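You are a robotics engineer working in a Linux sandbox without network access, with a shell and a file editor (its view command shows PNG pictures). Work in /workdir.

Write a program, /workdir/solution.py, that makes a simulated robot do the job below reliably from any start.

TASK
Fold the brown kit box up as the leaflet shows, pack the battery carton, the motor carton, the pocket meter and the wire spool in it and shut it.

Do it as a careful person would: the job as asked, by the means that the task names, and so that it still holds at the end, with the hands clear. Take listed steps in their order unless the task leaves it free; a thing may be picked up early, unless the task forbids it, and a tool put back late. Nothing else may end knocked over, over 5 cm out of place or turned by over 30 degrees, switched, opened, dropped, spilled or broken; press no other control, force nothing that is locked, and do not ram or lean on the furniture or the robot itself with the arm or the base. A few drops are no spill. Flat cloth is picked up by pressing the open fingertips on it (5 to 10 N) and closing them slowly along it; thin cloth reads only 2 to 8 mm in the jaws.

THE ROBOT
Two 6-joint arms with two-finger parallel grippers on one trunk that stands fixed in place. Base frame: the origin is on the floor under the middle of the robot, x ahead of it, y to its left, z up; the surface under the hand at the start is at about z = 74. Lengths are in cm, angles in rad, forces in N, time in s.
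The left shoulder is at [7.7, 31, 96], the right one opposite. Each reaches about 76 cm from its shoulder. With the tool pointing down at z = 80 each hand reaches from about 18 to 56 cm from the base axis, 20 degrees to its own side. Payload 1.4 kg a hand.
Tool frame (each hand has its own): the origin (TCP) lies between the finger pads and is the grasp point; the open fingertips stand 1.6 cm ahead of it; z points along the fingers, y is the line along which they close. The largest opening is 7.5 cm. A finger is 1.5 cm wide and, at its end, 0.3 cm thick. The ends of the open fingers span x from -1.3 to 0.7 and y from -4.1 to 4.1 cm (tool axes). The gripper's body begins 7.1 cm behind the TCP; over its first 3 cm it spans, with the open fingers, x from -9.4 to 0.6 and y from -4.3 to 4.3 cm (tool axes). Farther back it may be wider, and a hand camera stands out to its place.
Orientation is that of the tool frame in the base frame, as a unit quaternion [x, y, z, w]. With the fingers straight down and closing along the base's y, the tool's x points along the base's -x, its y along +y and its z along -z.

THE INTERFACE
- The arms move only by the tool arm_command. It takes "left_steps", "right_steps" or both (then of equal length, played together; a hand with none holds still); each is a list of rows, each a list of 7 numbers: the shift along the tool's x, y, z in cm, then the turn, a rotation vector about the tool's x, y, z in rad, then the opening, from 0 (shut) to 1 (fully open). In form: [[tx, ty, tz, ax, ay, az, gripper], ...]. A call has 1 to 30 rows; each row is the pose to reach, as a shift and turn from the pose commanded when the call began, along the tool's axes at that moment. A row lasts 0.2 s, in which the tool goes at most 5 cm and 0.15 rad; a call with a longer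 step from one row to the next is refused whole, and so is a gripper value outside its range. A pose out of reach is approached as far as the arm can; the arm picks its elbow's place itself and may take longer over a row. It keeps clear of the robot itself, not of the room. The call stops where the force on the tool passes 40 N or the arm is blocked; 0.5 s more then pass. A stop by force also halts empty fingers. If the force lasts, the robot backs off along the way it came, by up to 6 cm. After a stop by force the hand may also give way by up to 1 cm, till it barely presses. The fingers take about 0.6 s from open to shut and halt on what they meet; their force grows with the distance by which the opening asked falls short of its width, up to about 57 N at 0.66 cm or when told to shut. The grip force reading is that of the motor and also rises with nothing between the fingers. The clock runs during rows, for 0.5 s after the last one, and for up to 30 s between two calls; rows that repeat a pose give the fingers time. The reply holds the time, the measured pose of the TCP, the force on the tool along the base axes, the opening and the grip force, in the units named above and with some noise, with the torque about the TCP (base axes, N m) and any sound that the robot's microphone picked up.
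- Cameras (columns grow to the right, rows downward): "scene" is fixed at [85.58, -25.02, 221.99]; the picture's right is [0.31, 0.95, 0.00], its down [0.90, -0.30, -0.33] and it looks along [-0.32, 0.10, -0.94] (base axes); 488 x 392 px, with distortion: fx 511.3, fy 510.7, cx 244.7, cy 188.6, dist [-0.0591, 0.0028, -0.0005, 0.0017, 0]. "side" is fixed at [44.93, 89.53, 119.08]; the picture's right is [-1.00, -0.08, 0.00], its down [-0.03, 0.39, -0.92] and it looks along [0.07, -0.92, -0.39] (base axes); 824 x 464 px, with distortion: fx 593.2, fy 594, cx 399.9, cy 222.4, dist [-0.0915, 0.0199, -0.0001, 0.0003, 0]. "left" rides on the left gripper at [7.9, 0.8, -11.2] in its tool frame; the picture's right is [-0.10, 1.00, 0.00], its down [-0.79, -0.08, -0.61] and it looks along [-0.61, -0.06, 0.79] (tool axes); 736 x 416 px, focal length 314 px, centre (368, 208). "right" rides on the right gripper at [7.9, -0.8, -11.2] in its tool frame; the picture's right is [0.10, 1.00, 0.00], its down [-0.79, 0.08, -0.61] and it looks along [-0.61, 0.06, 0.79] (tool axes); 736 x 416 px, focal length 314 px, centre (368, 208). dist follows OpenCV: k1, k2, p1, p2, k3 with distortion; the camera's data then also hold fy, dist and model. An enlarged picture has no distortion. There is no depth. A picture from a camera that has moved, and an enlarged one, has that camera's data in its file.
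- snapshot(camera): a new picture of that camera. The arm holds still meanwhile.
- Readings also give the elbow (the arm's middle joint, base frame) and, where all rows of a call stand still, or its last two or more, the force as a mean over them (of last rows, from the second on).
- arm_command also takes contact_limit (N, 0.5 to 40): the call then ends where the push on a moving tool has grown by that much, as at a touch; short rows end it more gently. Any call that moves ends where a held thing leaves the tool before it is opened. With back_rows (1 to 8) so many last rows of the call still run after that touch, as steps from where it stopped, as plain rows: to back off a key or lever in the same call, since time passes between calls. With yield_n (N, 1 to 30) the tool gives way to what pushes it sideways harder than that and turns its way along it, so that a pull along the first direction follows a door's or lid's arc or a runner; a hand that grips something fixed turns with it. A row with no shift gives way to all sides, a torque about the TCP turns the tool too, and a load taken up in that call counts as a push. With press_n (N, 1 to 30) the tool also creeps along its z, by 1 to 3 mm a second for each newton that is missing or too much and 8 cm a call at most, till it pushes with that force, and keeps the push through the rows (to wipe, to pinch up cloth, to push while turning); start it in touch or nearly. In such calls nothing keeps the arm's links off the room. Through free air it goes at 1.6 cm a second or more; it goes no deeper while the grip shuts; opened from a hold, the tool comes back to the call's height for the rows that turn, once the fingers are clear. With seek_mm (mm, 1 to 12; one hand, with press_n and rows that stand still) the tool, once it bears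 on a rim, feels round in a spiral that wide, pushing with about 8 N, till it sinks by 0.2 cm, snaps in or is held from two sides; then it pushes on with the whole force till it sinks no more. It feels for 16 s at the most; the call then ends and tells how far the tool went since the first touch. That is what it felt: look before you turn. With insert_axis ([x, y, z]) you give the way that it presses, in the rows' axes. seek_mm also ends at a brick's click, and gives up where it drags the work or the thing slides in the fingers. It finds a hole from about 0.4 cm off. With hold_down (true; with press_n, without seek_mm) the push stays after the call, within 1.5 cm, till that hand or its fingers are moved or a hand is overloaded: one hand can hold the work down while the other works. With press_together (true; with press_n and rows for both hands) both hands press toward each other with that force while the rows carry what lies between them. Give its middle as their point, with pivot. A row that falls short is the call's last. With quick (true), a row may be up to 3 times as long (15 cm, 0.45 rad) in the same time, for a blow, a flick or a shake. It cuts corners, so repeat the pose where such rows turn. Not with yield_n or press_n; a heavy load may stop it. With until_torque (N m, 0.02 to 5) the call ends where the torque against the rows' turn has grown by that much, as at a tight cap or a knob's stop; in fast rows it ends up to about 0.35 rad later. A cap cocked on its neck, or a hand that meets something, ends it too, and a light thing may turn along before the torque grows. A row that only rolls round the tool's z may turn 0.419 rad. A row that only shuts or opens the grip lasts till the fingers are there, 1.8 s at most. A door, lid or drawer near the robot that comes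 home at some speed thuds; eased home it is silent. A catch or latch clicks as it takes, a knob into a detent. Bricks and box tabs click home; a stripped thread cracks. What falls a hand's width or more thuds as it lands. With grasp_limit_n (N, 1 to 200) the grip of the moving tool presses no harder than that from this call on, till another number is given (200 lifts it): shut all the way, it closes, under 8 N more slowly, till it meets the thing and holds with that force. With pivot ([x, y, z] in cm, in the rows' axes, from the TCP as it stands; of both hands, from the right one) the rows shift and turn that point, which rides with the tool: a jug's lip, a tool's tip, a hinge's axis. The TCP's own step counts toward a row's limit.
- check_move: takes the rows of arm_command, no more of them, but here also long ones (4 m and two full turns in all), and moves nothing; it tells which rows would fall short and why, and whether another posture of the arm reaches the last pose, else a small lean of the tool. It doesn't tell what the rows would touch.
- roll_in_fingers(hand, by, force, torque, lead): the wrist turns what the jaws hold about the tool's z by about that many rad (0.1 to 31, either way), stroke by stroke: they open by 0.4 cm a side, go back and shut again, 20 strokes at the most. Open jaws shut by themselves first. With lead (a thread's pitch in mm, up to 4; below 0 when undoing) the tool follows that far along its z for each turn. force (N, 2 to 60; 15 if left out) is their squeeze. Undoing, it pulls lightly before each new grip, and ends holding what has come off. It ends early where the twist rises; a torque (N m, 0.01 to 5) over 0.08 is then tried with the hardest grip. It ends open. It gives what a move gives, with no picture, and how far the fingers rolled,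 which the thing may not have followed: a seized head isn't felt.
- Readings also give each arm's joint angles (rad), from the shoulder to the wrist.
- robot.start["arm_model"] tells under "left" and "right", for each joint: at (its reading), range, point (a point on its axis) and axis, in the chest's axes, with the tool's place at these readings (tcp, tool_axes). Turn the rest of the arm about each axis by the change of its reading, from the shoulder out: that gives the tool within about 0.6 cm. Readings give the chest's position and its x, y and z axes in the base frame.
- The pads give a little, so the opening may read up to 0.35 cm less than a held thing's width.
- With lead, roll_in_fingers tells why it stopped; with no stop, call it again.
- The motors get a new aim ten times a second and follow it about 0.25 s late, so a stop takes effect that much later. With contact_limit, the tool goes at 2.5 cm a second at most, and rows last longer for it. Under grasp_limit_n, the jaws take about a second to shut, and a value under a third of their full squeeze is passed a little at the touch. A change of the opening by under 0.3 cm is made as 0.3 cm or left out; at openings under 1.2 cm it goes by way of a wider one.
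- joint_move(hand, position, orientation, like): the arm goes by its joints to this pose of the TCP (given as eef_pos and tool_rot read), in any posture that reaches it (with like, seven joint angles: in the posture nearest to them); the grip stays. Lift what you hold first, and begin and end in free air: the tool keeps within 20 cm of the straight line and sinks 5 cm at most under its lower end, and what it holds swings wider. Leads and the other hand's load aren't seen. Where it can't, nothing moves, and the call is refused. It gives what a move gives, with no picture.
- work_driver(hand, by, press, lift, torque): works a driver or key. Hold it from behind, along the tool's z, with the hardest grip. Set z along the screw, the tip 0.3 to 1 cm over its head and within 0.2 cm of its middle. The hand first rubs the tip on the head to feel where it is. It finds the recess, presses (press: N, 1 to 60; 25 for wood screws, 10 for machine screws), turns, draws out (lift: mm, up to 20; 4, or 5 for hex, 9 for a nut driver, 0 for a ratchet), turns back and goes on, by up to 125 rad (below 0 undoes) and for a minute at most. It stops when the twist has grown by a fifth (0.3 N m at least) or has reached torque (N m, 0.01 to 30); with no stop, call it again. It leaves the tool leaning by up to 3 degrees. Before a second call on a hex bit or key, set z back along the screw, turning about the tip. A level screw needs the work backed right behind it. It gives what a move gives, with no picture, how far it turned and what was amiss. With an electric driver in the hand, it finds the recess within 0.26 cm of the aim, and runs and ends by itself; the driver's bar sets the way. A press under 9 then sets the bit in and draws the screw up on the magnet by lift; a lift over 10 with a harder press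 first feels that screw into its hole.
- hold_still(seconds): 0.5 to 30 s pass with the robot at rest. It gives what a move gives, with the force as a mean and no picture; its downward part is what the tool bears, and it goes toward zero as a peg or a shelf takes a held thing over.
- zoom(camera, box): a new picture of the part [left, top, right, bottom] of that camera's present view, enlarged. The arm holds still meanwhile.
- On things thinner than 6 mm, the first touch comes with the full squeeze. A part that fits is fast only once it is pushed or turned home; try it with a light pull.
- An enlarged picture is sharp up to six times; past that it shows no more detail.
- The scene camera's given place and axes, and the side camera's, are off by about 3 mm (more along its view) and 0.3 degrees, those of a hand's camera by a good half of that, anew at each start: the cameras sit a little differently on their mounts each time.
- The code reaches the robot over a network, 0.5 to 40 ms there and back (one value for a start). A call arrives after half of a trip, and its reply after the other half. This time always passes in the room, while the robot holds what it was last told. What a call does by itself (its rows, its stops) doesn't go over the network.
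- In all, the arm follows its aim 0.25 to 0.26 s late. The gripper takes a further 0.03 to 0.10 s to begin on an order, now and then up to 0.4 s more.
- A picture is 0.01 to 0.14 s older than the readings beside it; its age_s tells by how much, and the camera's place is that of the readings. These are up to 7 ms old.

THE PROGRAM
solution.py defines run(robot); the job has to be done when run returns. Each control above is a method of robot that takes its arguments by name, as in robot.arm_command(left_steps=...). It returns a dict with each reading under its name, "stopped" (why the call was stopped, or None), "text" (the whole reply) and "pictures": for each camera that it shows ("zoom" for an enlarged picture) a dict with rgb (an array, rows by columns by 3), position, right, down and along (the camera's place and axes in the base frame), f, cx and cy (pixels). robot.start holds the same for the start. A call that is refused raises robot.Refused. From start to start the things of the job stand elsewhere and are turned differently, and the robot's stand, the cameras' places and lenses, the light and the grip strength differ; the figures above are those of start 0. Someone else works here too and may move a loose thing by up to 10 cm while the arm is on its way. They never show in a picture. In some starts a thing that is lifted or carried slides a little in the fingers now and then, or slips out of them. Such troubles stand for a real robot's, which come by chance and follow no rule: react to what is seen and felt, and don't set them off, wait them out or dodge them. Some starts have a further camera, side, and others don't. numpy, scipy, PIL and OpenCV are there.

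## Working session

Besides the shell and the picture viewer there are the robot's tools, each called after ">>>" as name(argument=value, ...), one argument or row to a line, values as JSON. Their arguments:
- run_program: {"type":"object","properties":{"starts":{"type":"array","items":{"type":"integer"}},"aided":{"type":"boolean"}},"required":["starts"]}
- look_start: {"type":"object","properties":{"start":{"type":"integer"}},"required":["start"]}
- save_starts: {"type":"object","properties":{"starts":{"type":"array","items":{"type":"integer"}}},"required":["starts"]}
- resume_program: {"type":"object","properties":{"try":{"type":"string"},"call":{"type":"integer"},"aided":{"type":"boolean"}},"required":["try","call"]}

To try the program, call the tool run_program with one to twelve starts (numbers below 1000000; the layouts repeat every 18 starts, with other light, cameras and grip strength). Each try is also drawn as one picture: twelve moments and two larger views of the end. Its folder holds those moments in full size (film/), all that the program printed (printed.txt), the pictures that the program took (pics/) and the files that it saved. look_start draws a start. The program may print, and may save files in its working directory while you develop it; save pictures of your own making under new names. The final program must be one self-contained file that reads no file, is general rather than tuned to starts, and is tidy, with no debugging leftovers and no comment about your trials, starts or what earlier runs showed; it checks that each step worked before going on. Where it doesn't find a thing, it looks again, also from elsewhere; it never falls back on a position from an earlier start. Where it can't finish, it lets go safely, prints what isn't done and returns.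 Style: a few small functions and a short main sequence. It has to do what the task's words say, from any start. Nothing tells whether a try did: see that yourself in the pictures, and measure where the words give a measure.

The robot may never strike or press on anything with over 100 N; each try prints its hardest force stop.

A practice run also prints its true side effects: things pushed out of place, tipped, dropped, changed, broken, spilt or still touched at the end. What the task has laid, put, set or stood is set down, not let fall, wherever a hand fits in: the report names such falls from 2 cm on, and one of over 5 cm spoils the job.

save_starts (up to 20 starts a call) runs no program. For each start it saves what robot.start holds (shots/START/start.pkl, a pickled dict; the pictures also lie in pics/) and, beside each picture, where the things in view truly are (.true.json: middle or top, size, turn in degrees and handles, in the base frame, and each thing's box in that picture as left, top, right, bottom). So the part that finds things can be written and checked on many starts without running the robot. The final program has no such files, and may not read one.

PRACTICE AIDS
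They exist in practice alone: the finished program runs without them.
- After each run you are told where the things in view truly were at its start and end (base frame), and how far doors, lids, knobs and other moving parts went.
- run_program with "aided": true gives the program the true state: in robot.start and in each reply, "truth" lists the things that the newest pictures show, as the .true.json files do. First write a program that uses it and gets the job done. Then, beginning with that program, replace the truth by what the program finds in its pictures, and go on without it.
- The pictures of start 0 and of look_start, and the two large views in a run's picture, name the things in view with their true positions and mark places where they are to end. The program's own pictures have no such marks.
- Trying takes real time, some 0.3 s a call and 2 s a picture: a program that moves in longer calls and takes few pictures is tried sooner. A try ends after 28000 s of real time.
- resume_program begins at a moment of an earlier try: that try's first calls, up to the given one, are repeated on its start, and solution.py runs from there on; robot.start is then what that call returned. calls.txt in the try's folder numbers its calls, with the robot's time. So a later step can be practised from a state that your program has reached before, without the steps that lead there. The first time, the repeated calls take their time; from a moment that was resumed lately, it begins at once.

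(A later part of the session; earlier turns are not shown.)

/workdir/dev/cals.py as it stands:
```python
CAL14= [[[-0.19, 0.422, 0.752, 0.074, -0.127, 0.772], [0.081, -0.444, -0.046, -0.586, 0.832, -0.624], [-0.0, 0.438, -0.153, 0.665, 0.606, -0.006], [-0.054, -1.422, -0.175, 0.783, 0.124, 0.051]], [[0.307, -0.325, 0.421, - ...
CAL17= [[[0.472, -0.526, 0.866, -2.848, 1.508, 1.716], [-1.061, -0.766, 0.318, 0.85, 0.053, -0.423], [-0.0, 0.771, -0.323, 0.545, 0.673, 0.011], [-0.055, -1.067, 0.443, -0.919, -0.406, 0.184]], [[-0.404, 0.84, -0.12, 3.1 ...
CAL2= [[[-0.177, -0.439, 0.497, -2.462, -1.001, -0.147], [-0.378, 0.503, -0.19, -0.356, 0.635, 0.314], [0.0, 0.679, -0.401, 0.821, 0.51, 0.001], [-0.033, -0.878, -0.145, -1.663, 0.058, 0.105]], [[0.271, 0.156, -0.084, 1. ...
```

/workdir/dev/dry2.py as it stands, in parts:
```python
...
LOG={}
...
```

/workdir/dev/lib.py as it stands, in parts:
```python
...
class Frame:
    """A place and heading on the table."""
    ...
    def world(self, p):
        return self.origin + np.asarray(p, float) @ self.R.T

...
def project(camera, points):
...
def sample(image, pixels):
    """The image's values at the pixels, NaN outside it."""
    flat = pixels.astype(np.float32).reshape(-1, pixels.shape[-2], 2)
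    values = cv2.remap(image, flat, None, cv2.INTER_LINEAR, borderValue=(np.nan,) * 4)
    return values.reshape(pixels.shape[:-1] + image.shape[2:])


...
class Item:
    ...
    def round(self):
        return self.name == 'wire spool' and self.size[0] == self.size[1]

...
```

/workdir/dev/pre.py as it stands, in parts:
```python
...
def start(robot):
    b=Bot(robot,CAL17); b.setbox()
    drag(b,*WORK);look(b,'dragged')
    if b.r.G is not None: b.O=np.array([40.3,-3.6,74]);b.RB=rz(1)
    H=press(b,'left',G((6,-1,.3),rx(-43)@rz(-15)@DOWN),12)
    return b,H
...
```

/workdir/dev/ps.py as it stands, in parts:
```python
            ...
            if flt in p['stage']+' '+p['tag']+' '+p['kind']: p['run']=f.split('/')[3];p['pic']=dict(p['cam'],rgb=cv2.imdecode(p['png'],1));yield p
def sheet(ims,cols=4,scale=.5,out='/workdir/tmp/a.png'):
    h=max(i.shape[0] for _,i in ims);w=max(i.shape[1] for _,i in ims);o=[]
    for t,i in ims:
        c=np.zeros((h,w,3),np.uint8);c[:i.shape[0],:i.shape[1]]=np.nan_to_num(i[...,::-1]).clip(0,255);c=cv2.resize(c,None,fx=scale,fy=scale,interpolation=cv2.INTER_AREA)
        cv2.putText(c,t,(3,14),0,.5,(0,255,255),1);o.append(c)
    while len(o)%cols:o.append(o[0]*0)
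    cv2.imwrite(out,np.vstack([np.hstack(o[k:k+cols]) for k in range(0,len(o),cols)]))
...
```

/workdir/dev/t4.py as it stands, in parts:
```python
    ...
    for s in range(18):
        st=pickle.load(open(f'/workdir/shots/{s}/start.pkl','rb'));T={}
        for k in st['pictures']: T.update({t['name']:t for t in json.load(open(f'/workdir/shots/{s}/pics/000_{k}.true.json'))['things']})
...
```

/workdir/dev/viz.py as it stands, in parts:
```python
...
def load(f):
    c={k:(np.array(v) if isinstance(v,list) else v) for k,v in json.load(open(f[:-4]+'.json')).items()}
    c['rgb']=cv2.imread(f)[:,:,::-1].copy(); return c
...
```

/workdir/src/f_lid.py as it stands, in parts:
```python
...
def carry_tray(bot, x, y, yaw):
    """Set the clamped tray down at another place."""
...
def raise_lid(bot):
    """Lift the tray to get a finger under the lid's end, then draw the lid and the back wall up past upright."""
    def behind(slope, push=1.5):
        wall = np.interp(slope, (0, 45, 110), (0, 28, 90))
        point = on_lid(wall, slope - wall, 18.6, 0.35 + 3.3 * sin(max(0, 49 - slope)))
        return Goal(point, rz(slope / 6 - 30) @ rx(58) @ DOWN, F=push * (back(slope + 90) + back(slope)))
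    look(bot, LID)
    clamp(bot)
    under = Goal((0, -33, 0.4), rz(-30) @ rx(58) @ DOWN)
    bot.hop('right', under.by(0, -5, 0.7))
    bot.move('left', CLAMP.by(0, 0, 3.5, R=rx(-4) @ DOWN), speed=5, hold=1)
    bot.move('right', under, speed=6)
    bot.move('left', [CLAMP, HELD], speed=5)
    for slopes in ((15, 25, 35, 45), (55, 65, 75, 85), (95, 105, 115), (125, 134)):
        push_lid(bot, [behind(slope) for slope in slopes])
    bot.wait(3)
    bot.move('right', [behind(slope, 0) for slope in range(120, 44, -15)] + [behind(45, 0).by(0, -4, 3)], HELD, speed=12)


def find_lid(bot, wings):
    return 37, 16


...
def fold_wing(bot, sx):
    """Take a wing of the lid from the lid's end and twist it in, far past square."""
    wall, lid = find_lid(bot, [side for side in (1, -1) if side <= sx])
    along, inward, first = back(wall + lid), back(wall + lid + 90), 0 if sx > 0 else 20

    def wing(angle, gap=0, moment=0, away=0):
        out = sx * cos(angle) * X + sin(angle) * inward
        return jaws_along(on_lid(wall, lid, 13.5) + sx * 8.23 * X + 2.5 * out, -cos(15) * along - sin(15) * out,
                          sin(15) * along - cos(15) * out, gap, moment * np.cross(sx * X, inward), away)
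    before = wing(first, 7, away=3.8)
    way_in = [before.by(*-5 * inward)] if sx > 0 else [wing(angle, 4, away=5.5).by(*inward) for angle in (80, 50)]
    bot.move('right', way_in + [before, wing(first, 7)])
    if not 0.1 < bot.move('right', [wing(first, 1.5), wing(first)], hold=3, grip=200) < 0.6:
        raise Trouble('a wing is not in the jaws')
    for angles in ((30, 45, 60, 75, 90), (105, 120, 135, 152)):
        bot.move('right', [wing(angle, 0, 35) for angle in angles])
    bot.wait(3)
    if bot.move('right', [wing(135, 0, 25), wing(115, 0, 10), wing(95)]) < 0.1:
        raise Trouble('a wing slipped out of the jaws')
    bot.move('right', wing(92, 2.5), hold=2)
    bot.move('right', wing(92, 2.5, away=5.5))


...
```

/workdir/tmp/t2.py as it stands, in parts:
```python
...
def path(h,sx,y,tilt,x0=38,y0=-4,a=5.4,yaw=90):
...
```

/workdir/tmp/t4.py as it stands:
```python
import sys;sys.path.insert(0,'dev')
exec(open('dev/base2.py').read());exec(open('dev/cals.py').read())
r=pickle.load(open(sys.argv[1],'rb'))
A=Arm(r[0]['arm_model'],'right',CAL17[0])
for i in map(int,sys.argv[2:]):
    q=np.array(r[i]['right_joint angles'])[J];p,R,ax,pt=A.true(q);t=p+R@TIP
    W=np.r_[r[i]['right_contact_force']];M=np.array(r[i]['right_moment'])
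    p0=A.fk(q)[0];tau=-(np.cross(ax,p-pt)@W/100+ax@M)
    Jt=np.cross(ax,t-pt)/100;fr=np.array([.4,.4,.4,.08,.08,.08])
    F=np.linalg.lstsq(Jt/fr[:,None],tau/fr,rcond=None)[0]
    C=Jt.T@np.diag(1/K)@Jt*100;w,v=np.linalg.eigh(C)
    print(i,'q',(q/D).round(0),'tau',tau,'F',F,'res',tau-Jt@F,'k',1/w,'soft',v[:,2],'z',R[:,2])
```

```bash
cd /workdir && ./V 091 . 230 130 | tail -n +10
```

```text
#391 fold_wing:1263  b~40 B0.2,0.0,0.0 y-1 t0 |r g6.99 10.9,-21.2,14.0 e0.2,-0.1,0.2 F-5,-2,1
#392 fold_wing:1264 LLWg=0 b~38 B0.2,0.0,0.0 y-1 t0 |r g0.20 10.8,-21.2,13.9 e0.1,-0.1,0.1 F-1,-1,0
#393 fold_wing:1267 LLWg=90 b~35 B0.2,0.0,0.0 y0 t0 |r g0.20 8.2,-19.1,15.5 e0.0,0.1,0.2 F3,4,3
#394 fold_wing:1267 LLWg=151 LF=-13 b~36 B0.3,0.0,0.0 y0 t0 |r g0.20 6.1,-20.0,14.6 e0.1,0.1,0.1 F3,5,0
#395 fold_wing:1268 wait  b~36 B0.3,0.0,0.0 y0 t0
#396 fold_wing:1269 LLWg=96 LF=-1 b~36 B0.3,0.0,0.0 y0 t0 |r g0.20 8.2,-19.0,15.6 e0.2,0.1,0.3 F4,3,1
#397 fold_wing:1271 LLWg=86 b~36 B0.3,0.0,0.0 y0 t0 |r g2.49 8.0,-19.2,15.4 e-0.1,-0.1,0.0 F-1,0,0
#398 fold_wing:1272  b~36 B0.3,0.0,0.0 y0 t0 |r g2.49 7.8,-21.2,20.2 e-0.3,0.0,-0.2 F-1,1,-2
#399 carry_tray:1212  b~36 B0.0,-0.3,0.2 y0 t1 |l g0.84 -0.2,8.5,1.0 e-0.2,-0.3,-0.3 F9,-1,-4
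#400 carry_tray:1214  b~36 |l g0.84 0.0,9.1,0.6 e0.0,0.3,-0.3 F2,-2,8
#401 fold_wing:1263  b~36 |r g7.02 -10.6,-20.5,14.3 e0.0,0.0,0.0 F2,-3,3
#402 fold_wing:1264 L=14 RLWg=18 b~40 |r g0.20 -10.6,-20.4,14.4 e0.0,0.0,0.1 F1,1,1
#403 fold_wing:1267 L=17 RLWg=90 b~36 |r g0.20 -8.5,-19.2,15.3 e-0.3,0.0,-0.1 F-6,-2,-0
#404 fold_wing:1267 LF=-13 RLWg=151 b~37 |r g0.20 -6.3,-20.2,14.6 e-0.2,0.0,0.1 F3,1,0
#405 fold_wing:1268 wait  b~37
#406 fold_wing:1269 LF=-1 RLWg=96 b~38 |r g0.20 -8.0,-19.1,15.4 e0.0,0.0,0.1 F7,2,0
#407 fold_wing:1271 RLWg=86 b~38 |r g2.49 -8.1,-19.2,15.3 e0.0,-0.1,0.0 F1,1,-1
#408 fold_wing:1272  b~38 |r g2.49 -8.3,-21.4,20.0 e-0.2,-0.2,-0.4 F-5,0,-3
== fold_flap call 408 t=750
#409 carry_tray:1212  b~37 |l g0.84 -0.2,9.0,0.8 e-0.2,0.2,-0.5 F-3,0,-1
#410 carry_tray:1214  b~38 B-0.2,0.2,0.0 y-1 t0 |l g0.84 -0.2,9.3,0.6 e-0.2,0.5,-0.3 F4,-2,9
#411 fold_flap:1292  b~38 B-0.2,0.2,0.0 y-1 t0 |r g4.99 0.1,-24.1,18.1 e0.1,0.1,0.2 F0,-1,2
#412 fold_flap:1293 LF=1 b~37 B-0.2,0.2,0.0 y-1 t0 |r g0.20 0.0,-24.1,17.9 e0.0,0.1,0.0 F2,-1,2
#413 fold_flap:1296 LF=30 b~31 B-0.3,0.2,0.0 y-1 t0 |r g0.20 -0.1,-25.4,16.5 e-0.1,-0.1,-0.3 F-4,0,-0
#414 fold_flap:1296 L=14 LF=74 b~23 B-0.3,0.2,0.1 y-1 t0 |r g0.20 -0.3,-26.5,14.2 e-0.3,0.0,-0.2 F1,0,0
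#415 fold_flap:1296 LF=119 b~22 B-0.3,0.2,0.0 y-1 t0 |r g0.20 -0.1,-26.6,12.3 e-0.1,0.2,-0.1 F2,2,2
#416 fold_flap:1297 wait  b~22 B-0.3,0.2,0.0 y-1 t0
#417 fold_flap:1298 LF=65 b~38 B-0.3,0.2,0.0 y-1 t0 |r g0.20 0.0,-22.8,18.2 e0.0,0.0,0.2 F-6,-6,-2
#418 fold_flap:1300  b~36 B-0.3,0.2,0.0 y-1 t0 |r g2.99 0.1,-22.8,18.2 e0.1,0.1,0.1 F2,1,1
#419 fold_flap:1301  b~36 B-0.3,0.2,0.0 y-1 t0 |r g2.99 -2.5,-21.4,21.5 e-0.3,0.0,-0.1 F2,0,-2
== pack call 419 t=772
#420 carry_tray:1212  b~34 B-0.3,0.1,0.2 y-1 t1 |l g0.84 -0.1,8.8,1.0 e-0.1,0.0,-0.3 F8,-4,-3
#421 carry_tray:1214  b~35 |l g0.84 0.0,9.0,0.6 e0.0,0.2,-0.3 F4,-4,8
#422 unclamp:1206 WT=88 b~35 |l g3.04 0.0,8.7,7.0 e0.0,-0.1,0.1 F2,-1,-3
#423 look:925  b~35 |l g3.04 39.0,13.7,8.9 e0.0,-0.1,-0.1 F-6,3,-2
#424 look:925 BW=35 b~35 |l g3.04 25.0,51.0,20.3 e0.0,0.0,0.3 F1,1,0
#425 look:925  b~35 |r g2.99 25.2,-52.1,20.0 e0.2,-0.1,0.0 F-3,6,-2
#427 move_item:831 RFE=90 |l g7.51 34.1,30.3,8.1 e0.1,0.1,0.5 F0,0,1
#429 grasp:848  |l g7.51 34.2,30.2,4.1 e0.2,0.1,0.2 F0,0,1
#430 grasp:849  |l g7.51 34.0,30.1,4.0 e0.0,0.0,0.0 F4,2,-2
#431 grasp:850  |l g7.51 34.0,30.0,1.2 e0.0,-0.1,0.1 F-2,0,3
#432 grasp:853  |l g5.16 33.8,30.0,1.1 e-0.2,-0.1,-0.1 F1,0,1
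#433 grasp:855  batt@33.8,30.0,3.4 y-1 t0 |l g5.16 33.7,30.1,3.8 e-0.3,-0.1,-0.4 F3,-1,-5
#434 carry:869  batt@36.8,20.8,6.7 y-1 t1 |l g5.16 36.5,20.8,7.1 e-0.3,0.1,-0.3 F-3,3,-3
#435 carry:871  batt@42.7,1.8,6.7 y-1 t0 |l g5.16 42.4,1.9,7.1 e0.0,0.2,-0.3 F6,-4,-1
#436 carry:873  batt@42.6,1.8,1.1 y-1 t0 |l g5.16 42.3,1.8,1.5 e-0.1,0.1,0.1 F1,0,3
#437 carry:875  |l g6.38 42.3,1.9,1.4 e-0.1,0.2,0.0 F-3,2,2
#438 carry:876  |l g6.38 42.2,1.8,7.1 e-0.3,0.1,-0.4 F-6,4,-2
#439 look:925  |l g6.38 42.4,1.7,8.8 e0.1,0.0,-0.2 F-2,0,-1
#440 look:925  b~35 |l g6.38 25.3,50.8,20.0 e0.3,-0.2,0.0 F2,1,1
#442 move_item:831  |l g7.28 54.4,30.0,7.9 e0.2,0.2,0.3 F10,0,-0
#444 grasp:848  |l g5.80 54.9,29.9,4.3 e0.2,0.0,0.3 F-2,0,-1
#445 grasp:849  |l g5.51 54.8,29.9,4.1 e0.2,0.0,0.1 F0,0,0
#446 grasp:849  |l g5.51 54.5,29.9,3.7 e-0.2,0.0,-0.3 F1,0,0
#447 grasp:850  |l g5.51 54.4,29.8,1.1 e-0.2,0.0,0.0 F0,0,1
#448 grasp:853  |l g3.16 54.2,29.9,0.8 e-0.4,0.0,-0.3 F-1,0,-0
#449 grasp:855  moto@54.4,29.8,3.6 y180 t1 |l g3.16 54.0,29.9,3.4 e-0.7,0.0,-0.8 F-1,0,-2
#450 carry:869  moto@48.1,20.5,6.6 y179 t1 |l g3.16 47.7,20.6,6.6 e-0.6,0.2,-0.9 F-2,1,-3
#451 carry:871  moto@35.7,1.9,7.0 y179 t0 |l g3.16 35.2,1.9,7.1 e-0.5,0.3,-0.4 F-2,2,-0
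#452 carry:873  moto@35.7,1.9,1.4 y179 t0 |l g3.16 35.3,1.8,1.4 e-0.4,0.3,0.0 F2,-2,4
#453 carry:875  |l g4.35 35.3,1.9,1.4 e-0.3,0.3,0.0 F-1,1,2
#454 carry:876  |l g4.35 35.1,2.0,6.9 e-0.6,0.4,-0.6 F0,0,-2
#455 look:925  |l g4.35 35.3,1.9,8.5 e-0.4,0.4,-0.5 F-2,2,-2
#456 look:925  b~35 |l g4.35 25.0,50.7,20.2 e0.0,-0.3,0.2 F-2,-1,-1
#458 move_item:831  |l g7.51 49.0,29.7,7.6 e0.1,-0.2,0.0 F-3,0,0
#460 grasp:848  |l g6.00 48.1,29.8,4.0 e0.2,-0.2,0.1 F-5,1,1
#461 grasp:849  |l g5.71 47.7,30.0,3.7 e-0.1,0.0,-0.3 F2,0,0
#462 grasp:849  |l g5.71 47.7,30.0,3.8 e-0.2,0.0,-0.1 F-8,0,-1
#463 grasp:850  |l g5.71 47.9,30.1,1.8 e0.0,0.1,0.6 F0,-1,1
#464 grasp:853  pock@48.2,30.0,1.1 y175 t0 |l g3.33 47.8,30.1,1.5 e-0.1,0.1,0.3 F1,0,1
#465 grasp:855  pock@48.2,30.0,3.7 y175 t0 |l g3.33 47.7,30.1,4.1 e-0.1,0.1,0.0 F1,-1,-2
#466 carry:869  pock@45.9,20.2,6.9 y179 t0 |l g3.33 45.4,20.1,7.5 e0.0,0.1,0.1 F3,-1,-1
#467 carry:871  pock@43.0,8.4,6.8 y179 t1 |l g3.33 42.5,8.4,7.7 e0.0,0.0,0.2 F-1,0,-1
#468 carry:873  pock@43.0,8.4,1.3 y179 t0 |l g3.33 42.6,8.4,2.2 e0.1,0.1,0.7 F-4,1,6
#469 carry:875  |l g4.64 42.5,8.5,1.7 e0.0,0.2,0.2 F-2,1,1
#470 carry:876  |l g4.64 42.5,8.6,7.4 e0.0,0.2,-0.1 F8,-5,-2
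#471 look:925  |l g4.64 42.4,8.5,9.1 e0.0,0.2,0.1 F-2,0,-0
#472 look:925  b~35 |l g4.64 25.4,51.1,20.2 e0.4,0.1,0.2 F2,1,-0
#474 move_item:831  |l g7.51 40.8,29.7,7.9 e-0.2,0.0,0.3 F-2,1,-0
#476 grasp:848  |l g6.64 41.0,29.9,4.2 e0.0,0.1,0.3 F-2,0,0
#477 grasp:849  |l g6.64 40.9,29.8,3.8 e-0.1,0.0,-0.1 F-3,0,0
#478 grasp:850  |l g6.64 41.1,29.7,1.5 e0.1,-0.1,0.3 F0,1,1
#479 grasp:853  |l g4.09 40.9,29.7,1.2 e-0.1,0.0,0.0 F-1,0,0
#480 grasp:855  wire@40.8,29.7,3.7 y-43 t0 |l g4.09 40.9,29.6,3.9 e-0.1,-0.1,-0.3 F0,0,-2
#481 carry:869  wire@38.7,20.6,6.8 y-20 t0 |l g4.09 38.6,20.5,7.1 e0.0,0.1,-0.3 F0,1,-1
#482 carry:871  wire@35.9,8.2,7.0 y-20 t0 |l g4.09 35.8,8.2,7.3 e0.1,-0.1,-0.2 F-7,4,-1
#483 carry:873  wire@35.8,8.2,1.4 y-20 t0 |l g4.09 35.9,8.3,1.6 e0.3,-0.1,0.1 F-3,1,4
#484 carry:875  |l g5.39 35.9,8.2,1.6 e0.2,-0.2,0.2 F-2,0,2
#485 carry:876  |l g5.39 35.6,8.4,7.0 e0.0,0.0,-0.5 F1,0,-1
== shut call 485 t=877
#486 look:925  |l g5.39 35.7,8.3,8.7 e0.1,-0.1,-0.3 F0,0,-1
#487 look:925  b~35 |l g5.39 25.1,51.1,19.9 e0.1,0.1,-0.1 F2,2,0
#489 clamp:1200  |l g3.31 0.3,9.1,6.7 e0.3,0.3,0.2 F0,-1,-0
#490 clamp:1200  |l g3.31 0.3,8.9,3.2 e0.3,0.1,0.2 F-2,1,1
#491 clamp:1201  wire@-3.3,3.5,1.3 y-20 t0 |l g0.87 0.3,8.9,3.2 e0.3,0.1,0.2 F2,0,1
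#492 carry_tray:1212  |l g0.87 0.2,8.9,3.2 e0.2,0.1,-0.2 F0,0,-1
#493 carry_tray:1214  B0.0,0.4,0.0 y0 t0 batt@3.7,-2.6,1.1 y-13 t0 moto@-3.2,-2.6,1.4 y168 t0 pock@4.0,3.9,1.3 y168 t0 wire@-3.1,3.9,1.3 y-31 t0 |l g0.90 0.2,9.3,3.0 e0.2,0.5,0.0 F1,-1,10
#494 bring_lid_ov:1336  b~35 B0.0,0.4,0.0 y0 t0 |r g0.00 -1.0,-32.2,7.9 e0.0,0.1,-0.1 F0,-1,0
#495 bring_lid_ov:1336  b~35 B0.0,0.4,0.0 y0 t0 |r g0.00 -1.2,-32.2,3.3 e-0.2,0.1,-0.1 F-2,1,1
#496 bring_lid_ov:1337  b~35 B0.0,0.4,0.0 y0 t0 |r g0.00 -0.9,-14.2,2.4 e0.1,0.1,0.1 F-1,-1,2
#497 push_lid:1221 BW=90 WT=90 b~91 B0.0,0.4,0.0 y0 t0 |r g0.00 -0.8,-8.6,4.7 e0.2,0.7,0.7 F0,-3,3 |l g0.90 0.2,9.0,2.9 e0.2,0.2,-0.1 F6,3,11
#498 push_lid:1221 L=22 b~89 B0.0,0.4,0.0 y0 t0 |r g7.28 -1.1,-8.7,4.0 e-0.1,0.6,0.0 F2,0,-6 |l g0.90 0.2,9.0,2.9 e0.2,0.2,-0.1 F4,3,15
#499 bring_lid_ov:1340 WT=88 b~91 B0.0,0.3,0.0 y0 t0 |l g3.31 -0.1,9.3,3.2 e-0.1,0.0,0.2 F-5,3,2
#500 bring_lid_ov:1341 L=59 b~91 B0.0,0.2,0.0 y0 t0 |r g6.99 -1.3,-8.9,4.0 e-0.3,0.4,0.0 F2,-2,2 |l g3.31 0.0,9.2,3.3 e0.0,-0.1,0.3 F-3,3,1
#501 bring_lid_ov:1342  b~91 B0.0,0.2,0.0 y0 t0 |l g2.00 0.0,14.1,4.8 e0.0,-0.2,0.3 F-1,-1,1 |r g6.99 -1.2,-8.9,4.1 e-0.2,0.4,0.1 F1,-1,1
#502 tuck_flap:1350 L=70 b~91 B0.0,0.2,0.0 y0 t0 |r g6.99 -1.2,-9.0,3.9 e-0.2,0.3,-0.1 F0,-1,2
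#503 tuck_flap:1351  b~91 B0.0,0.2,0.0 y0 t0 |l g0.00 0.1,11.8,8.9 e0.1,-0.1,0.0 F4,1,0
#504 tuck_flap:1352 LF=70 b~91 B0.0,0.2,0.0 y0 t0 |l g0.00 0.0,8.9,8.9 e0.0,0.0,0.0 F7,2,-2
#505 tuck_flap:1353 BW=86 L=82 LF=91 b~86 batt@3.6,-2.9,1.1 y-13 t0 moto@-3.3,-3.0,1.4 y167 t0 pock@4.0,3.5,1.3 y168 t0 wire@-3.2,3.5,1.3 y-32 t0 |l g0.00 0.0,7.4,8.4 e0.0,-0.6,0.1 F1,4,0 |r g6.99 -1.3,-9.3,3.2 e-0.3,0.0,-0.8 F-2,
#506 tuck_flap:1354  b~87 |l g0.00 0.1,7.2,7.9 e0.1,-0.2,-0.1 F0,8,-1 |r g6.96 -1.3,-9.3,3.1 e-0.3,-0.1,-0.9 F-2,-6,7
#507 tuck_flap:1355 BW=90 LBE=92 L=92 LF=88 b~89 batt@3.7,-3.2,1.1 y-14 t0 |l g0.00 -0.5,5.1,7.1 e-0.5,-2.7,1.1 F0,1,1 |r g6.70 -1.2,-9.3,2.6 e-0.2,-0.1,-1.4 F1,-3,6
#508 tuck_flap:1356  b~89 |l g0.00 0.0,11.6,7.1 e0.0,-0.2,0.1 F-4,-1,0 |r g6.67 -1.2,-9.5,2.9 e-0.2,-0.2,-1.1 F-1,-2,5
#509 tuck_flap:1357  b~90 |r g6.67 -1.2,-9.6,3.6 e-0.2,-0.3,-0.4 F-2,-4,10
#510 press_lid:1362  b~90 |l g0.00 -0.1,11.9,7.8 e-0.1,-0.2,-0.2 F0,0,-2
#511 press_lid:1362  b~90 |l g1.59 0.0,8.4,7.9 e0.0,0.2,-0.1 F-9,1,-0
#512 press_lid:1362  b~90 |l g1.59 0.3,8.0,7.6 e0.3,-0.2,0.5 F1,0,1
#513 press_lid:1363  b~90 |l g1.57 0.1,8.4,4.8 e0.1,0.2,-0.3 F2,-1,10
#514 press_lid:1364 wait  b~90
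#515 press_lid:1365 BW=88 LBE=89 L=94 LF=85 b~87 |r g6.67 -1.3,-14.9,9.7 e-0.3,0.4,-0.3 F2,1,0 |l g1.59 -0.2,13.2,11.1 e-0.2,0.0,0.0 F5,0,-1
#516 press_lid:1366 wait  b~87
== DONE call 516 t=938
== END BW=88 FW=89 IW=91 LBE=89 LFE=90 LLWg=86 LS=89 L=94 LF=85 RBE=90 RFE=90 RLWg=88 RS=90 WT=88
```

View /workdir/runs/091_start11/film.png

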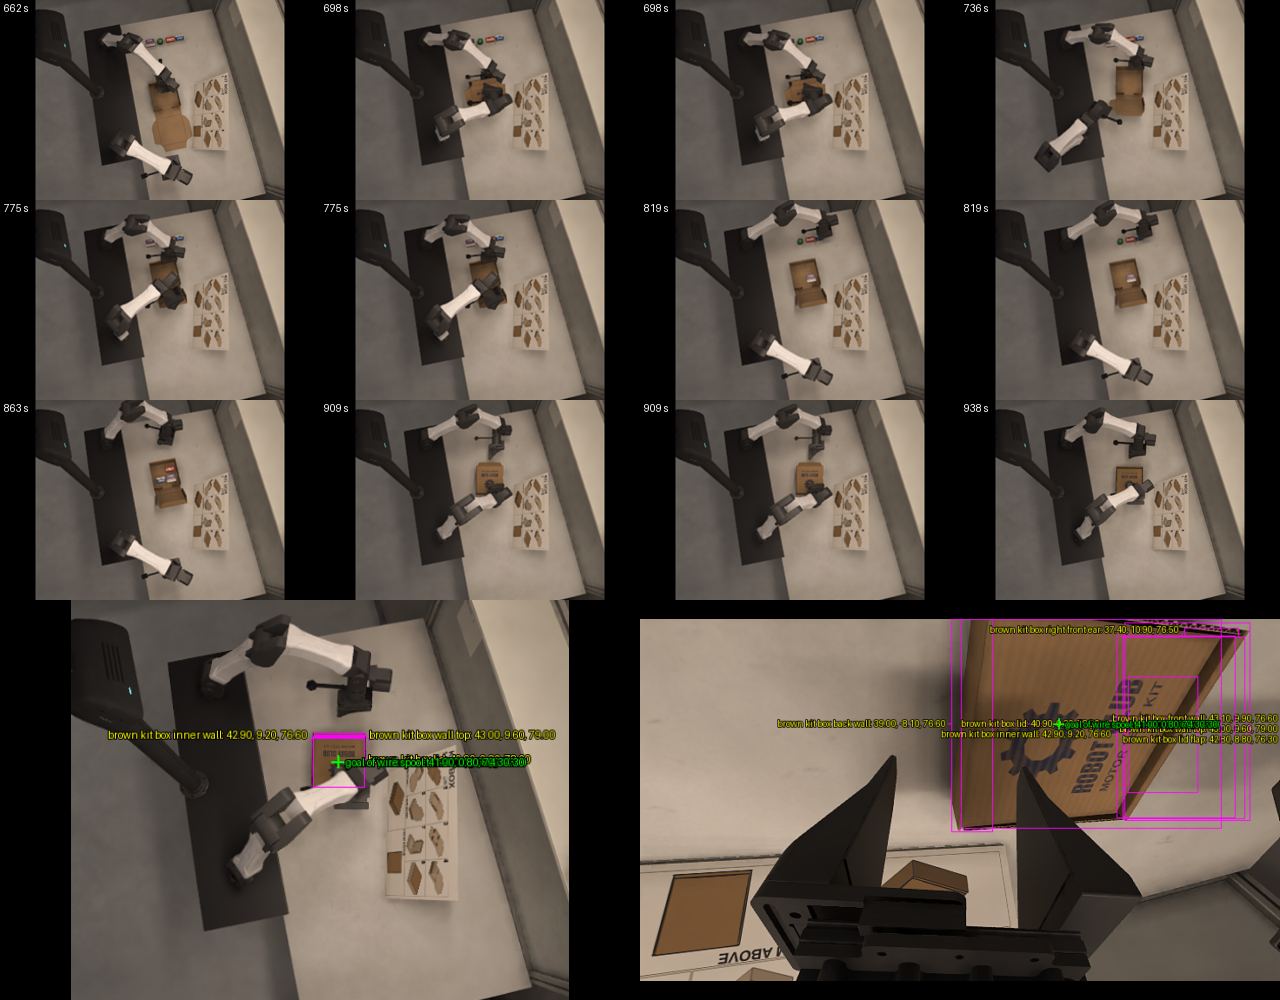

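```bash
cd /workdir && ./V 091 . 230 200 | head -20; ls runs/091_start11 runs/091_start11/film; cat runs/091_start11/printed.txt | tail -5
```

```text
--- 091_start11
== raise_lid call 371 t=664
#372 look:925 FW=89 IW=89 LBE=90 LFE=90 LS=89 RBE=90 RS=90 WT=90 |l g0.00 35.9,-0.4,8.7 e0.0,0.0,-0.3 F-3,4,-1
#373 look:925  |l g0.00 25.1,51.1,20.1 e0.1,0.1,0.1 F1,1,1
#375 clamp:1200  |l g3.48 -0.2,9.0,6.6 e-0.2,0.2,0.1 F-2,1,0
#376 clamp:1200  |l g3.48 0.0,8.8,1.0 e0.0,0.0,0.1 F1,-1,2
#377 clamp:1201  |l g0.84 -0.1,8.9,0.7 e-0.1,0.1,-0.2 F0,-1,1
#378 raise_lid:1233  |r g0.00 0.1,-37.7,8.0 e0.1,0.3,0.0 F-4,6,2
#379 raise_lid:1233  |r g0.00 0.1,-37.9,1.3 e0.1,0.1,0.2 F-2,4,3
#380 raise_lid:1234 IW=91 L=-2 b~4 B-0.1,0.1,3.2 y0 t2 |l g0.84 0.0,9.0,3.7 e0.0,0.2,-0.7 F1,-1,-0
#381 raise_lid:1235  b~4 B-0.1,0.1,3.2 y0 t2 |r g0.00 -0.1,-33.3,0.3 e-0.1,-0.3,-0.1 F0,-3,-1
#382 raise_lid:1236 L=3 B0.1,0.4,0.0 y0 t0 |l g0.84 -0.2,9.4,0.7 e-0.2,0.6,-0.2 F0,1,9
#383 push_lid:1221 L=14 LF=2 b~29 B0.1,0.5,0.0 y0 t0 |r g0.00 0.0,-27.0,15.5 e0.0,0.0,0.4 F0,-1,-1 |l g0.84 -0.2,9.7,0.6 e-0.2,0.9,-0.3 F1,-2,14
#384 push_lid:1221  b~70 B0.1,0.5,0.0 y0 t0 |r g0.00 0.1,-12.6,23.7 e0.1,0.5,0.6 F-1,0,0 |l g0.84 -0.2,9.6,0.6 e-0.2,0.8,-0.3 F2,-1,13
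#385 push_lid:1221 L=22 b~91 B0.1,0.5,0.0 y0 t0 |r g0.00 0.0,-1.3,22.8 e0.0,0.3,0.8 F2,-1,1 |l g0.87 -0.2,9.5,0.6 e-0.2,0.7,-0.3 F0,0,13
#386 !! ['the left forearm leant on something, up to 10 N'] None
#386 push_lid:1221 LLWg=-2 L=37 LF=-10 b~91 B0.2,0.9,0.0 y-1 t0 |r g0.00 0.0,3.2,20.3 e0.0,-0.3,1.8 F-6,-10,4 |l g0.87 0.1,9.9,0.6 e0.1,1.1,-0.3 F0,2,14
#387 raise_lid:1239 wait  b~91 B0.2,0.9,0.0 y-1 t0
#388 !! ['the left forearm leant on something, up to 7 N'] None
#388 raise_lid:1240 L=16 LF=0 b~41 B0.2,1.0,0.0 y-1 t0 |r g0.00 0.0,-30.6,18.4 e0.0,0.3,0.3 F-2,3,0 |l g0.87 0.0,10.0,0.7 e0.0,1.2,-0.2 F2,-1,9
runs/091_start11:
calls.txt
film
film.png
log.txt
pics
pics.pkl
printed.txt
solution.py
stages.pkl

runs/091_start11/film:
00_662s.png
01_698s.png
02_698s.png
03_736s.png
04_775s.png
05_775s.png
06_819s.png
07_819s.png
08_863s.png
09_909s.png
10_909s.png
11_938s.png
```

```bash
cd /workdir && sed -i 's/    return 37, 16/    return 37, 12/; s/(95, 105, 115), (125, 134))/(95, 105, 115, 125))/; s/range(120, 44, -15)/range(115, 44, -14)/' src/f_lid.py && ./B final && cat > dev/w1.py <<'EOF'
import sys;sys.argv=['x','raise_lid','raise_lid','39']
exec(open('/workdir/dev/dry2.py').read())
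import copy
st=copy.deepcopy(bot.arms),bot.box
def trial(places):
    bot.arms=copy.deepcopy(st[0]);bot.frame=bot.box=st[1]
    for p,sx in places:
        LOG.clear()
        try: carry_tray(bot,*p);fold_wing(bot,sx)
        except Trouble as e: return str(e)+str(bot.arms['right'].q.round(2))
    return '; '.join('%s arm%.1f lim%.2f %s plate%.1f'%(k[:6],v[0],v[1],v[2],v[3]) for k,v in LOG.items() if k[0]=='f')
for x in (41,):
  for y in (-6,-3,0,4,8):
    for yaw in (-24,-18,-12,-6):
        print(x,y,yaw,trial([((40,1,-28),1),((x,y,yaw),-1)]))
EOF
python3 dev/w1.py; grep -n "def spheres" -A22 dev/dry.py; grep -n "def gaps" -A12 dev/dry.py
```

```text
39.0 raise_lid lim0.08 r J4:1240 
41 -6 -24 fold_w arm17.9 lim0.15 r J3:1263 plate-0.9
41 -6 -18 the right hand cannot reach [ 23.1 -24.5  91.4][ 0.14 -0.01  1.94  0.93  1.21 -0.92]
41 -6 -12 the right hand cannot reach [ 25.5 -25.9  92.6][ 0.14 -0.01  1.94  0.93  1.21 -0.92]
41 -6 -6 the right hand cannot reach [ 28.4 -27.   94. ][ 0.14 -0.01  1.94  0.93  1.21 -0.92]
41 -3 -24 fold_w arm20.0 lim0.16 r J3:1263 plate-0.9
41 -3 -18 fold_w arm20.7 lim0.16 r J3:1263 plate-0.7
41 -3 -12 the right hand cannot reach [ 25.3 -23.1  92. ][ 0.14 -0.01  1.94  0.93  1.21 -0.92]
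41 -3 -6 the right hand cannot reach [ 27.8 -24.2  93.2][ 0.14 -0.01  1.94  0.93  1.21 -0.92]
41 0 -24 fold_w arm20.7 lim0.20 r J3:1263 plate-0.9
41 0 -18 fold_w arm21.2 lim0.18 r J3:1263 plate-0.7
41 0 -12 the right hand cannot reach [ 24.9 -20.4  90.8][ 0.14 -0.01  1.94  0.93  1.21 -0.92]
41 0 -6 the right hand cannot reach [ 27.5 -21.6  92. ][ 0.14 -0.01  1.94  0.93  1.21 -0.92]
41 4 -24 fold_w arm20.2 lim0.28 r J3:1263 plate-0.9
41 4 -18 fold_w arm20.9 lim0.23 r J3:1263 plate-0.7
41 4 -12 fold_w arm21.3 lim0.22 r J3:1263 plate0.6
41 4 -6 the right hand cannot reach [ 27.1 -18.   90.8][ 0.14 -0.01  1.94  0.93  1.21 -0.92]
41 8 -24 fold_w arm19.0 lim0.39 r J3:1263 plate-0.9
41 8 -18 fold_w arm20.5 lim0.32 r J3:1263 plate-0.7
41 8 -12 fold_w arm21.1 lim0.29 r J3:1263 plate0.6
41 8 -6 fold_w arm21.4 lim0.17 r J6:1263 plate1.1
3:def spheres(A,q,g):
4-    p,R,ax,P=A.fk(q);S=[];h=g*3.75
5-    for s in(-1,1):
6-        for x,y,z,r in((.1,.1,1.3,.4),(-.3,.3,0,.9),(-1,.5,-2,1.3),(-.5,1,-4.5,1.3),(-3,1,-4.3,1.3),(-6,1,-5.8,1.2),(-8.3,1,-6.3,1.2),(-.5,1,-6.3,1.2)): S.append((*(p+R@[x,s*(h+y),z]),r))
7-        for x in(-.9,-4.4,-8): S.append((*(p+R@[x,s*2.8,-8]),1.7))
8-    for z in(-10,-13,-16,-19): S.append((*(p+R@[-4.4,0,z]),3))
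9-    for x,r in((1,.9),(3,.9),(5,.9),(8.6,1.9)): S.append((*(p+R@[x,(.8 if A.h=='left' else -.8)*x/8,-12]),r))
10-    W=p+R@[-4.4,0,-16.6];u=(P[4]-W)/np.linalg.norm(P[4]-W)
11-    for t in(4,7): S.append((*(W+u*t),3))
12-    S.append((*((P[3]+P[4])/2),3.2))
13-    for t in np.linspace(0,1,7): S.append((*(P[3]+(P[2]-P[3])*t),4))
14-    for t in np.linspace(0,.7,5): S.append((*(P[2]+(P[1]-P[2])*t),4))
15-    return np.array(S)
16-NM=['finger']*8+['body']*3+['finger']*8+['body']*3+['motor']*4+['bracket']*3+['cam']+['wrist']*3+['fore']*7+['upper']*5
17-WORST=[99,'']
18-def gaps(SL,SR):
19-    d=(np.linalg.norm(SL[:,None,:3]-SR[None,:,:3],axis=2)-SL[:,None,3]-SR[None,:,3]);i,j=np.unravel_index(d.argmin(),d.shape);d=d.min()
20-    if d<WORST[0]: WORST[:]=d,f'L {NM[i]} {SL[i].round(0)} R {NM[j]} {SR[j].round(0)}'
21-    f=lambda S:(np.linalg.norm(np.maximum(np.abs(S[:-5,:3]-[6,0,85.5])-[11.5,42,3.8],0),axis=1)-S[:-5,3]).min()
22-    t=lambda S:(np.delete(S,[0,1,11,12],0)@[0,0,1,-1]).min()-74
23-    return d,f(SL),f(SR),t(SL),t(SR)
24-class Fake:
25-    class Refused(Exception): pass
18:def gaps(SL,SR):
19-    d=(np.linalg.norm(SL[:,None,:3]-SR[None,:,:3],axis=2)-SL[:,None,3]-SR[None,:,3]);i,j=np.unravel_index(d.argmin(),d.shape);d=d.min()
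20-    if d<WORST[0]: WORST[:]=d,f'L {NM[i]} {SL[i].round(0)} R {NM[j]} {SR[j].round(0)}'
21-    f=lambda S:(np.linalg.norm(np.maximum(np.abs(S[:-5,:3]-[6,0,85.5])-[11.5,42,3.8],0),axis=1)-S[:-5,3]).min()
22-    t=lambda S:(np.delete(S,[0,1,11,12],0)@[0,0,1,-1]).min()-74
23-    return d,f(SL),f(SR),t(SL),t(SR)
24-class Fake:
25-    class Refused(Exception): pass
26-    def __init__(s,st,ns):
27-        s.start=pickle.load(open(f'/workdir/shots/{st}/start.pkl','rb'));d={}
28-        for c in s.start['pictures']:
29-            for t in json.load(open(f'/workdir/shots/{st}/pics/000_{c}.true.json'))['things']: d[t['name']]=t
30-        s.start['truth']=list(d.values());s.n=0;s.G=[]
```

```bash
cd /workdir && ls shots | head -50 | tr '\n' ' '; cat > dev/w2.py <<'EOF'
import sys,pickle;sys.path.insert(0,'/workdir/dev')
from lib import *
tiles=[]
for s in range(18):
    st=pickle.load(open(f'/workdir/shots/{s}/start.pkl','rb'));c=st['pictures']['scene']
    k=5.2;x,y=np.meshgrid(np.arange(30,70,1/k),np.arange(40,-40,-1/k));g=np.stack([x,y,0*x+74],-1)
    im=np.nan_to_num(sample(c['rgb'].astype(np.float32),project(c,g)));im=(im*200/np.percentile(im,90)).clip(0,255).astype(np.uint8).copy()
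    for p,col in (((40,1,-28),(255,0,0)),((42,8,-9),(0,160,0)),((41,0,0),(0,0,255))):
        P=Frame(*p).world([(8.8,9.3,0),(8.8,-9.3,0),(-8.8,-9.3,0),(-8.8,9.3,0)]);cv2.polylines(im,[np.c_[(P[:,0]-30)*k,(40-P[:,1])*k].astype(np.int32)],True,col,1)
    cv2.putText(im,str(s),(3,14),0,.5,(0,0,0),2);tiles.append(im)
cv2.imwrite('tmp/a.png',np.vstack([np.hstack(tiles[:9]),np.hstack(tiles[9:])])[...,::-1])
EOF
python3 dev/w2.py
```

```text
0 1 10 11 12 13 14 15 16 17 2 3 4 5 6 7 8 9 
```

View /workdir/tmp/a.png

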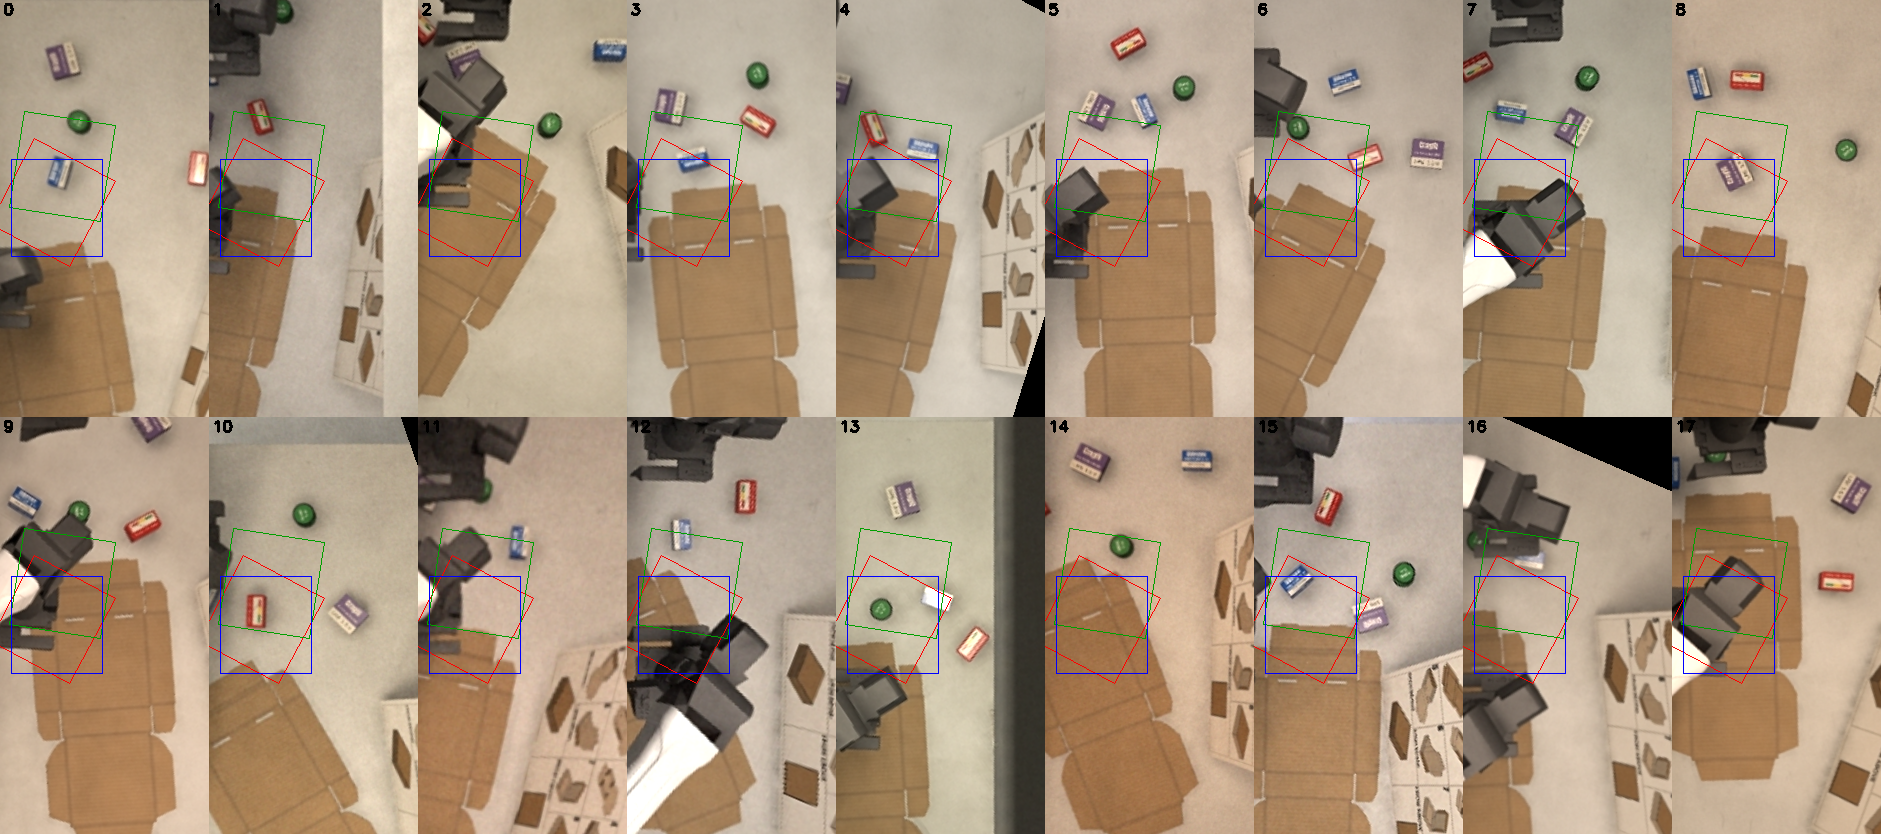

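```bash
cd /workdir && sed -i 's/0 if sx > 0 else 20/0 if sx > 0 else 30/; s/carry_tray(bot, 41, 0, -12)\n    fold_wing(bot, -1)/X/' src/f_lid.py && ./B final && cat > dev/w1.py <<'EOF'
import sys;sys.argv=['x','raise_lid','raise_lid','39']
exec(open('/workdir/dev/dry2.py').read())
import copy
st=copy.deepcopy(bot.arms),bot.box
def trial(places):
    bot.arms=copy.deepcopy(st[0]);bot.frame=bot.box=st[1]
    for p,sx in places:
        LOG.clear()
        try: carry_tray(bot,*p);fold_wing(bot,sx)
        except Trouble as e: return str(e)+str(bot.arms['right'].q.round(2))
    return '; '.join('%s lim%.2f %s plate%.1f'%(k[:6],v[1],v[2],v[3]) for k,v in LOG.items())
for l in (5,12,19):
  lib.find_lid=lambda *a:(37,l)
  for p in ((43,8,-10),(43,8,-6),(43,11,-6),(43,11,-2)):
        print(l,p,trial([((40,1,-28),1),(p,-1)]))
EOF
python3 dev/w1.py
```

```text
39.0 raise_lid lim0.08 r J4:1240 
5 (43, 8, -10) carry_ lim0.56 l J4:1212 plate14.0; fold_w lim0.26 r J3:1267 plate1.2
5 (43, 8, -6) carry_ lim0.56 l J4:1212 plate14.0; fold_w lim0.20 r J6:1263 plate1.6
5 (43, 11, -6) carry_ lim0.56 l J4:1212 plate14.0; fold_w lim0.34 r J6:1263 plate1.6
5 (43, 11, -2) carry_ lim0.56 l J4:1212 plate14.0; fold_w lim0.16 r J6:1263 plate2.7
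12 (43, 8, -10) carry_ lim0.56 l J4:1212 plate16.9; fold_w lim0.42 r J3:1267 plate2.5
12 (43, 8, -6) carry_ lim0.56 l J4:1212 plate16.2; fold_w lim0.29 r J6:1263 plate2.9
12 (43, 11, -6) carry_ lim0.56 l J4:1212 plate16.2; fold_w lim0.40 r J6:1263 plate2.9
12 (43, 11, -2) carry_ lim0.56 l J4:1212 plate15.4; fold_w lim0.24 r J6:1263 plate3.8
19 (43, 8, -10) carry_ lim0.56 l J4:1212 plate16.9; fold_w lim0.49 r J4:1272 plate3.8
19 (43, 8, -6) carry_ lim0.56 l J4:1212 plate16.2; fold_w lim0.37 r J6:1263 plate4.1
19 (43, 11, -6) carry_ lim0.56 l J4:1212 plate16.2; fold_w lim0.46 r J6:1263 plate4.1
19 (43, 11, -2) carry_ lim0.56 l J4:1212 plate15.4; fold_w lim0.31 r J6:1263 plate4.8
```

```bash
cd /workdir && cat dev/t4.py dev/ps.py; python3 dev/ps.py 091 "" 5 0.5
```

```text
"""t4.py RUN[,RUN] filter: item detection on kept pictures; no args: the 18 start pictures"""
import sys,pickle,json,time;sys.path.insert(0,'/workdir/dev')
from lib import *
import ps
def ev(tag,pic,c,r,T,off=np.zeros(3),only=None):
    t=time.time();F=spot_items(pic,c,r);o=tag;bad=0
    for n in SIZES:
        if only and n!=only: continue
        if n in F and n in T:
            i=F[n];d=(i.frame.origin-T[n]['centre']-off)[:2];y=0 if i.round() else (i.frame.yaw-T[n]['yaw']+90)%180-90
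            o+=' |%s %.1f,%.1f y%.0f'%(n[:3],*d,y)+('!' if i.size!=SIZES[n] else '');bad+=length(d)>.8 or abs(y)>8
        else: o+=' |-';bad+=1
    if bad or VERB: print(o,'%.1fs'%(time.time()-t))
    return bad
VERB=0
if __name__=='__main__':
  n=b=0
  if len(sys.argv)>1:
   VERB=len(sys.argv)>3
   for g in sys.argv[1].split(','):
    for p in ps.pics(g,sys.argv[2]):
        c=p['pic'];T=p['truth'];tag=p['run'][:3]+'/'+p['run'][9:]+' #%d %s'%(p['n'],p['kind'])
        if 'find_items' in p['tag'] and p['kind']=='scene': b+=ev(tag,c,TABLE.world((46,18,0)),28,T);n+=4
        elif 'move_item' in p['tag']:
            d=lambda n:length(project(c,np.array(T[n]['centre']))-(368,190));k=min(SIZES,key=d);b+=ev(tag,c,np.array([*T[k]['centre'][:2],74])+(.6,-.5,0),0,T,only=k);n+=1
  else:
    for s in range(18):
        st=pickle.load(open(f'/workdir/shots/{s}/start.pkl','rb'));T={}
        for k in st['pictures']: T.update({t['name']:t for t in json.load(open(f'/workdir/shots/{s}/pics/000_{k}.true.json'))['things']})
        f,_=fit_frame(st['pictures']['scene'],FLAT,Frame(42,-10,0),32,np.arange(-60,61,2))
        b+=ev(str(s),st['pictures']['scene'],TABLE.world((46,18,0)),30,T,f.origin-T['brown kit box']['centre']);n+=4
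  print(b,'bad of',n)
"""ps.py RUNGLOB [stage/tag filter] [cols] [scale] [last n]: sheet of the pictures kept by the harness"""
import sys,glob,pickle,cv2,numpy as np
def pics(g,flt=''):
    for f in sorted(glob.glob('/workdir/runs/%s*/pics.pkl'%g)):
        for p in pickle.load(open(f,'rb')):
            if flt in p['stage']+' '+p['tag']+' '+p['kind']: p['run']=f.split('/')[3];p['pic']=dict(p['cam'],rgb=cv2.imdecode(p['png'],1));yield p
def sheet(ims,cols=4,scale=.5,out='/workdir/tmp/a.png'):
    h=max(i.shape[0] for _,i in ims);w=max(i.shape[1] for _,i in ims);o=[]
    for t,i in ims:
        c=np.zeros((h,w,3),np.uint8);c[:i.shape[0],:i.shape[1]]=np.nan_to_num(i[...,::-1]).clip(0,255);c=cv2.resize(c,None,fx=scale,fy=scale,interpolation=cv2.INTER_AREA)
        cv2.putText(c,t,(3,14),0,.5,(0,255,255),1);o.append(c)
    while len(o)%cols:o.append(o[0]*0)
    cv2.imwrite(out,np.vstack([np.hstack(o[k:k+cols]) for k in range(0,len(o),cols)]))
if __name__=='__main__':
    a=sys.argv[1:]+['']*5;P=list(pics(a[0],a[1]))[-int(a[4] or 99):];print(len(P),P[0]['pic']['rgb'].shape)
    sheet([('%s #%d %s'%(p['run'][9:],p['n'],p['stage']),p['pic']['rgb']) for p in P],int(a[2] or 4),float(a[3] or .5))
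10 (392, 488, 3)
```

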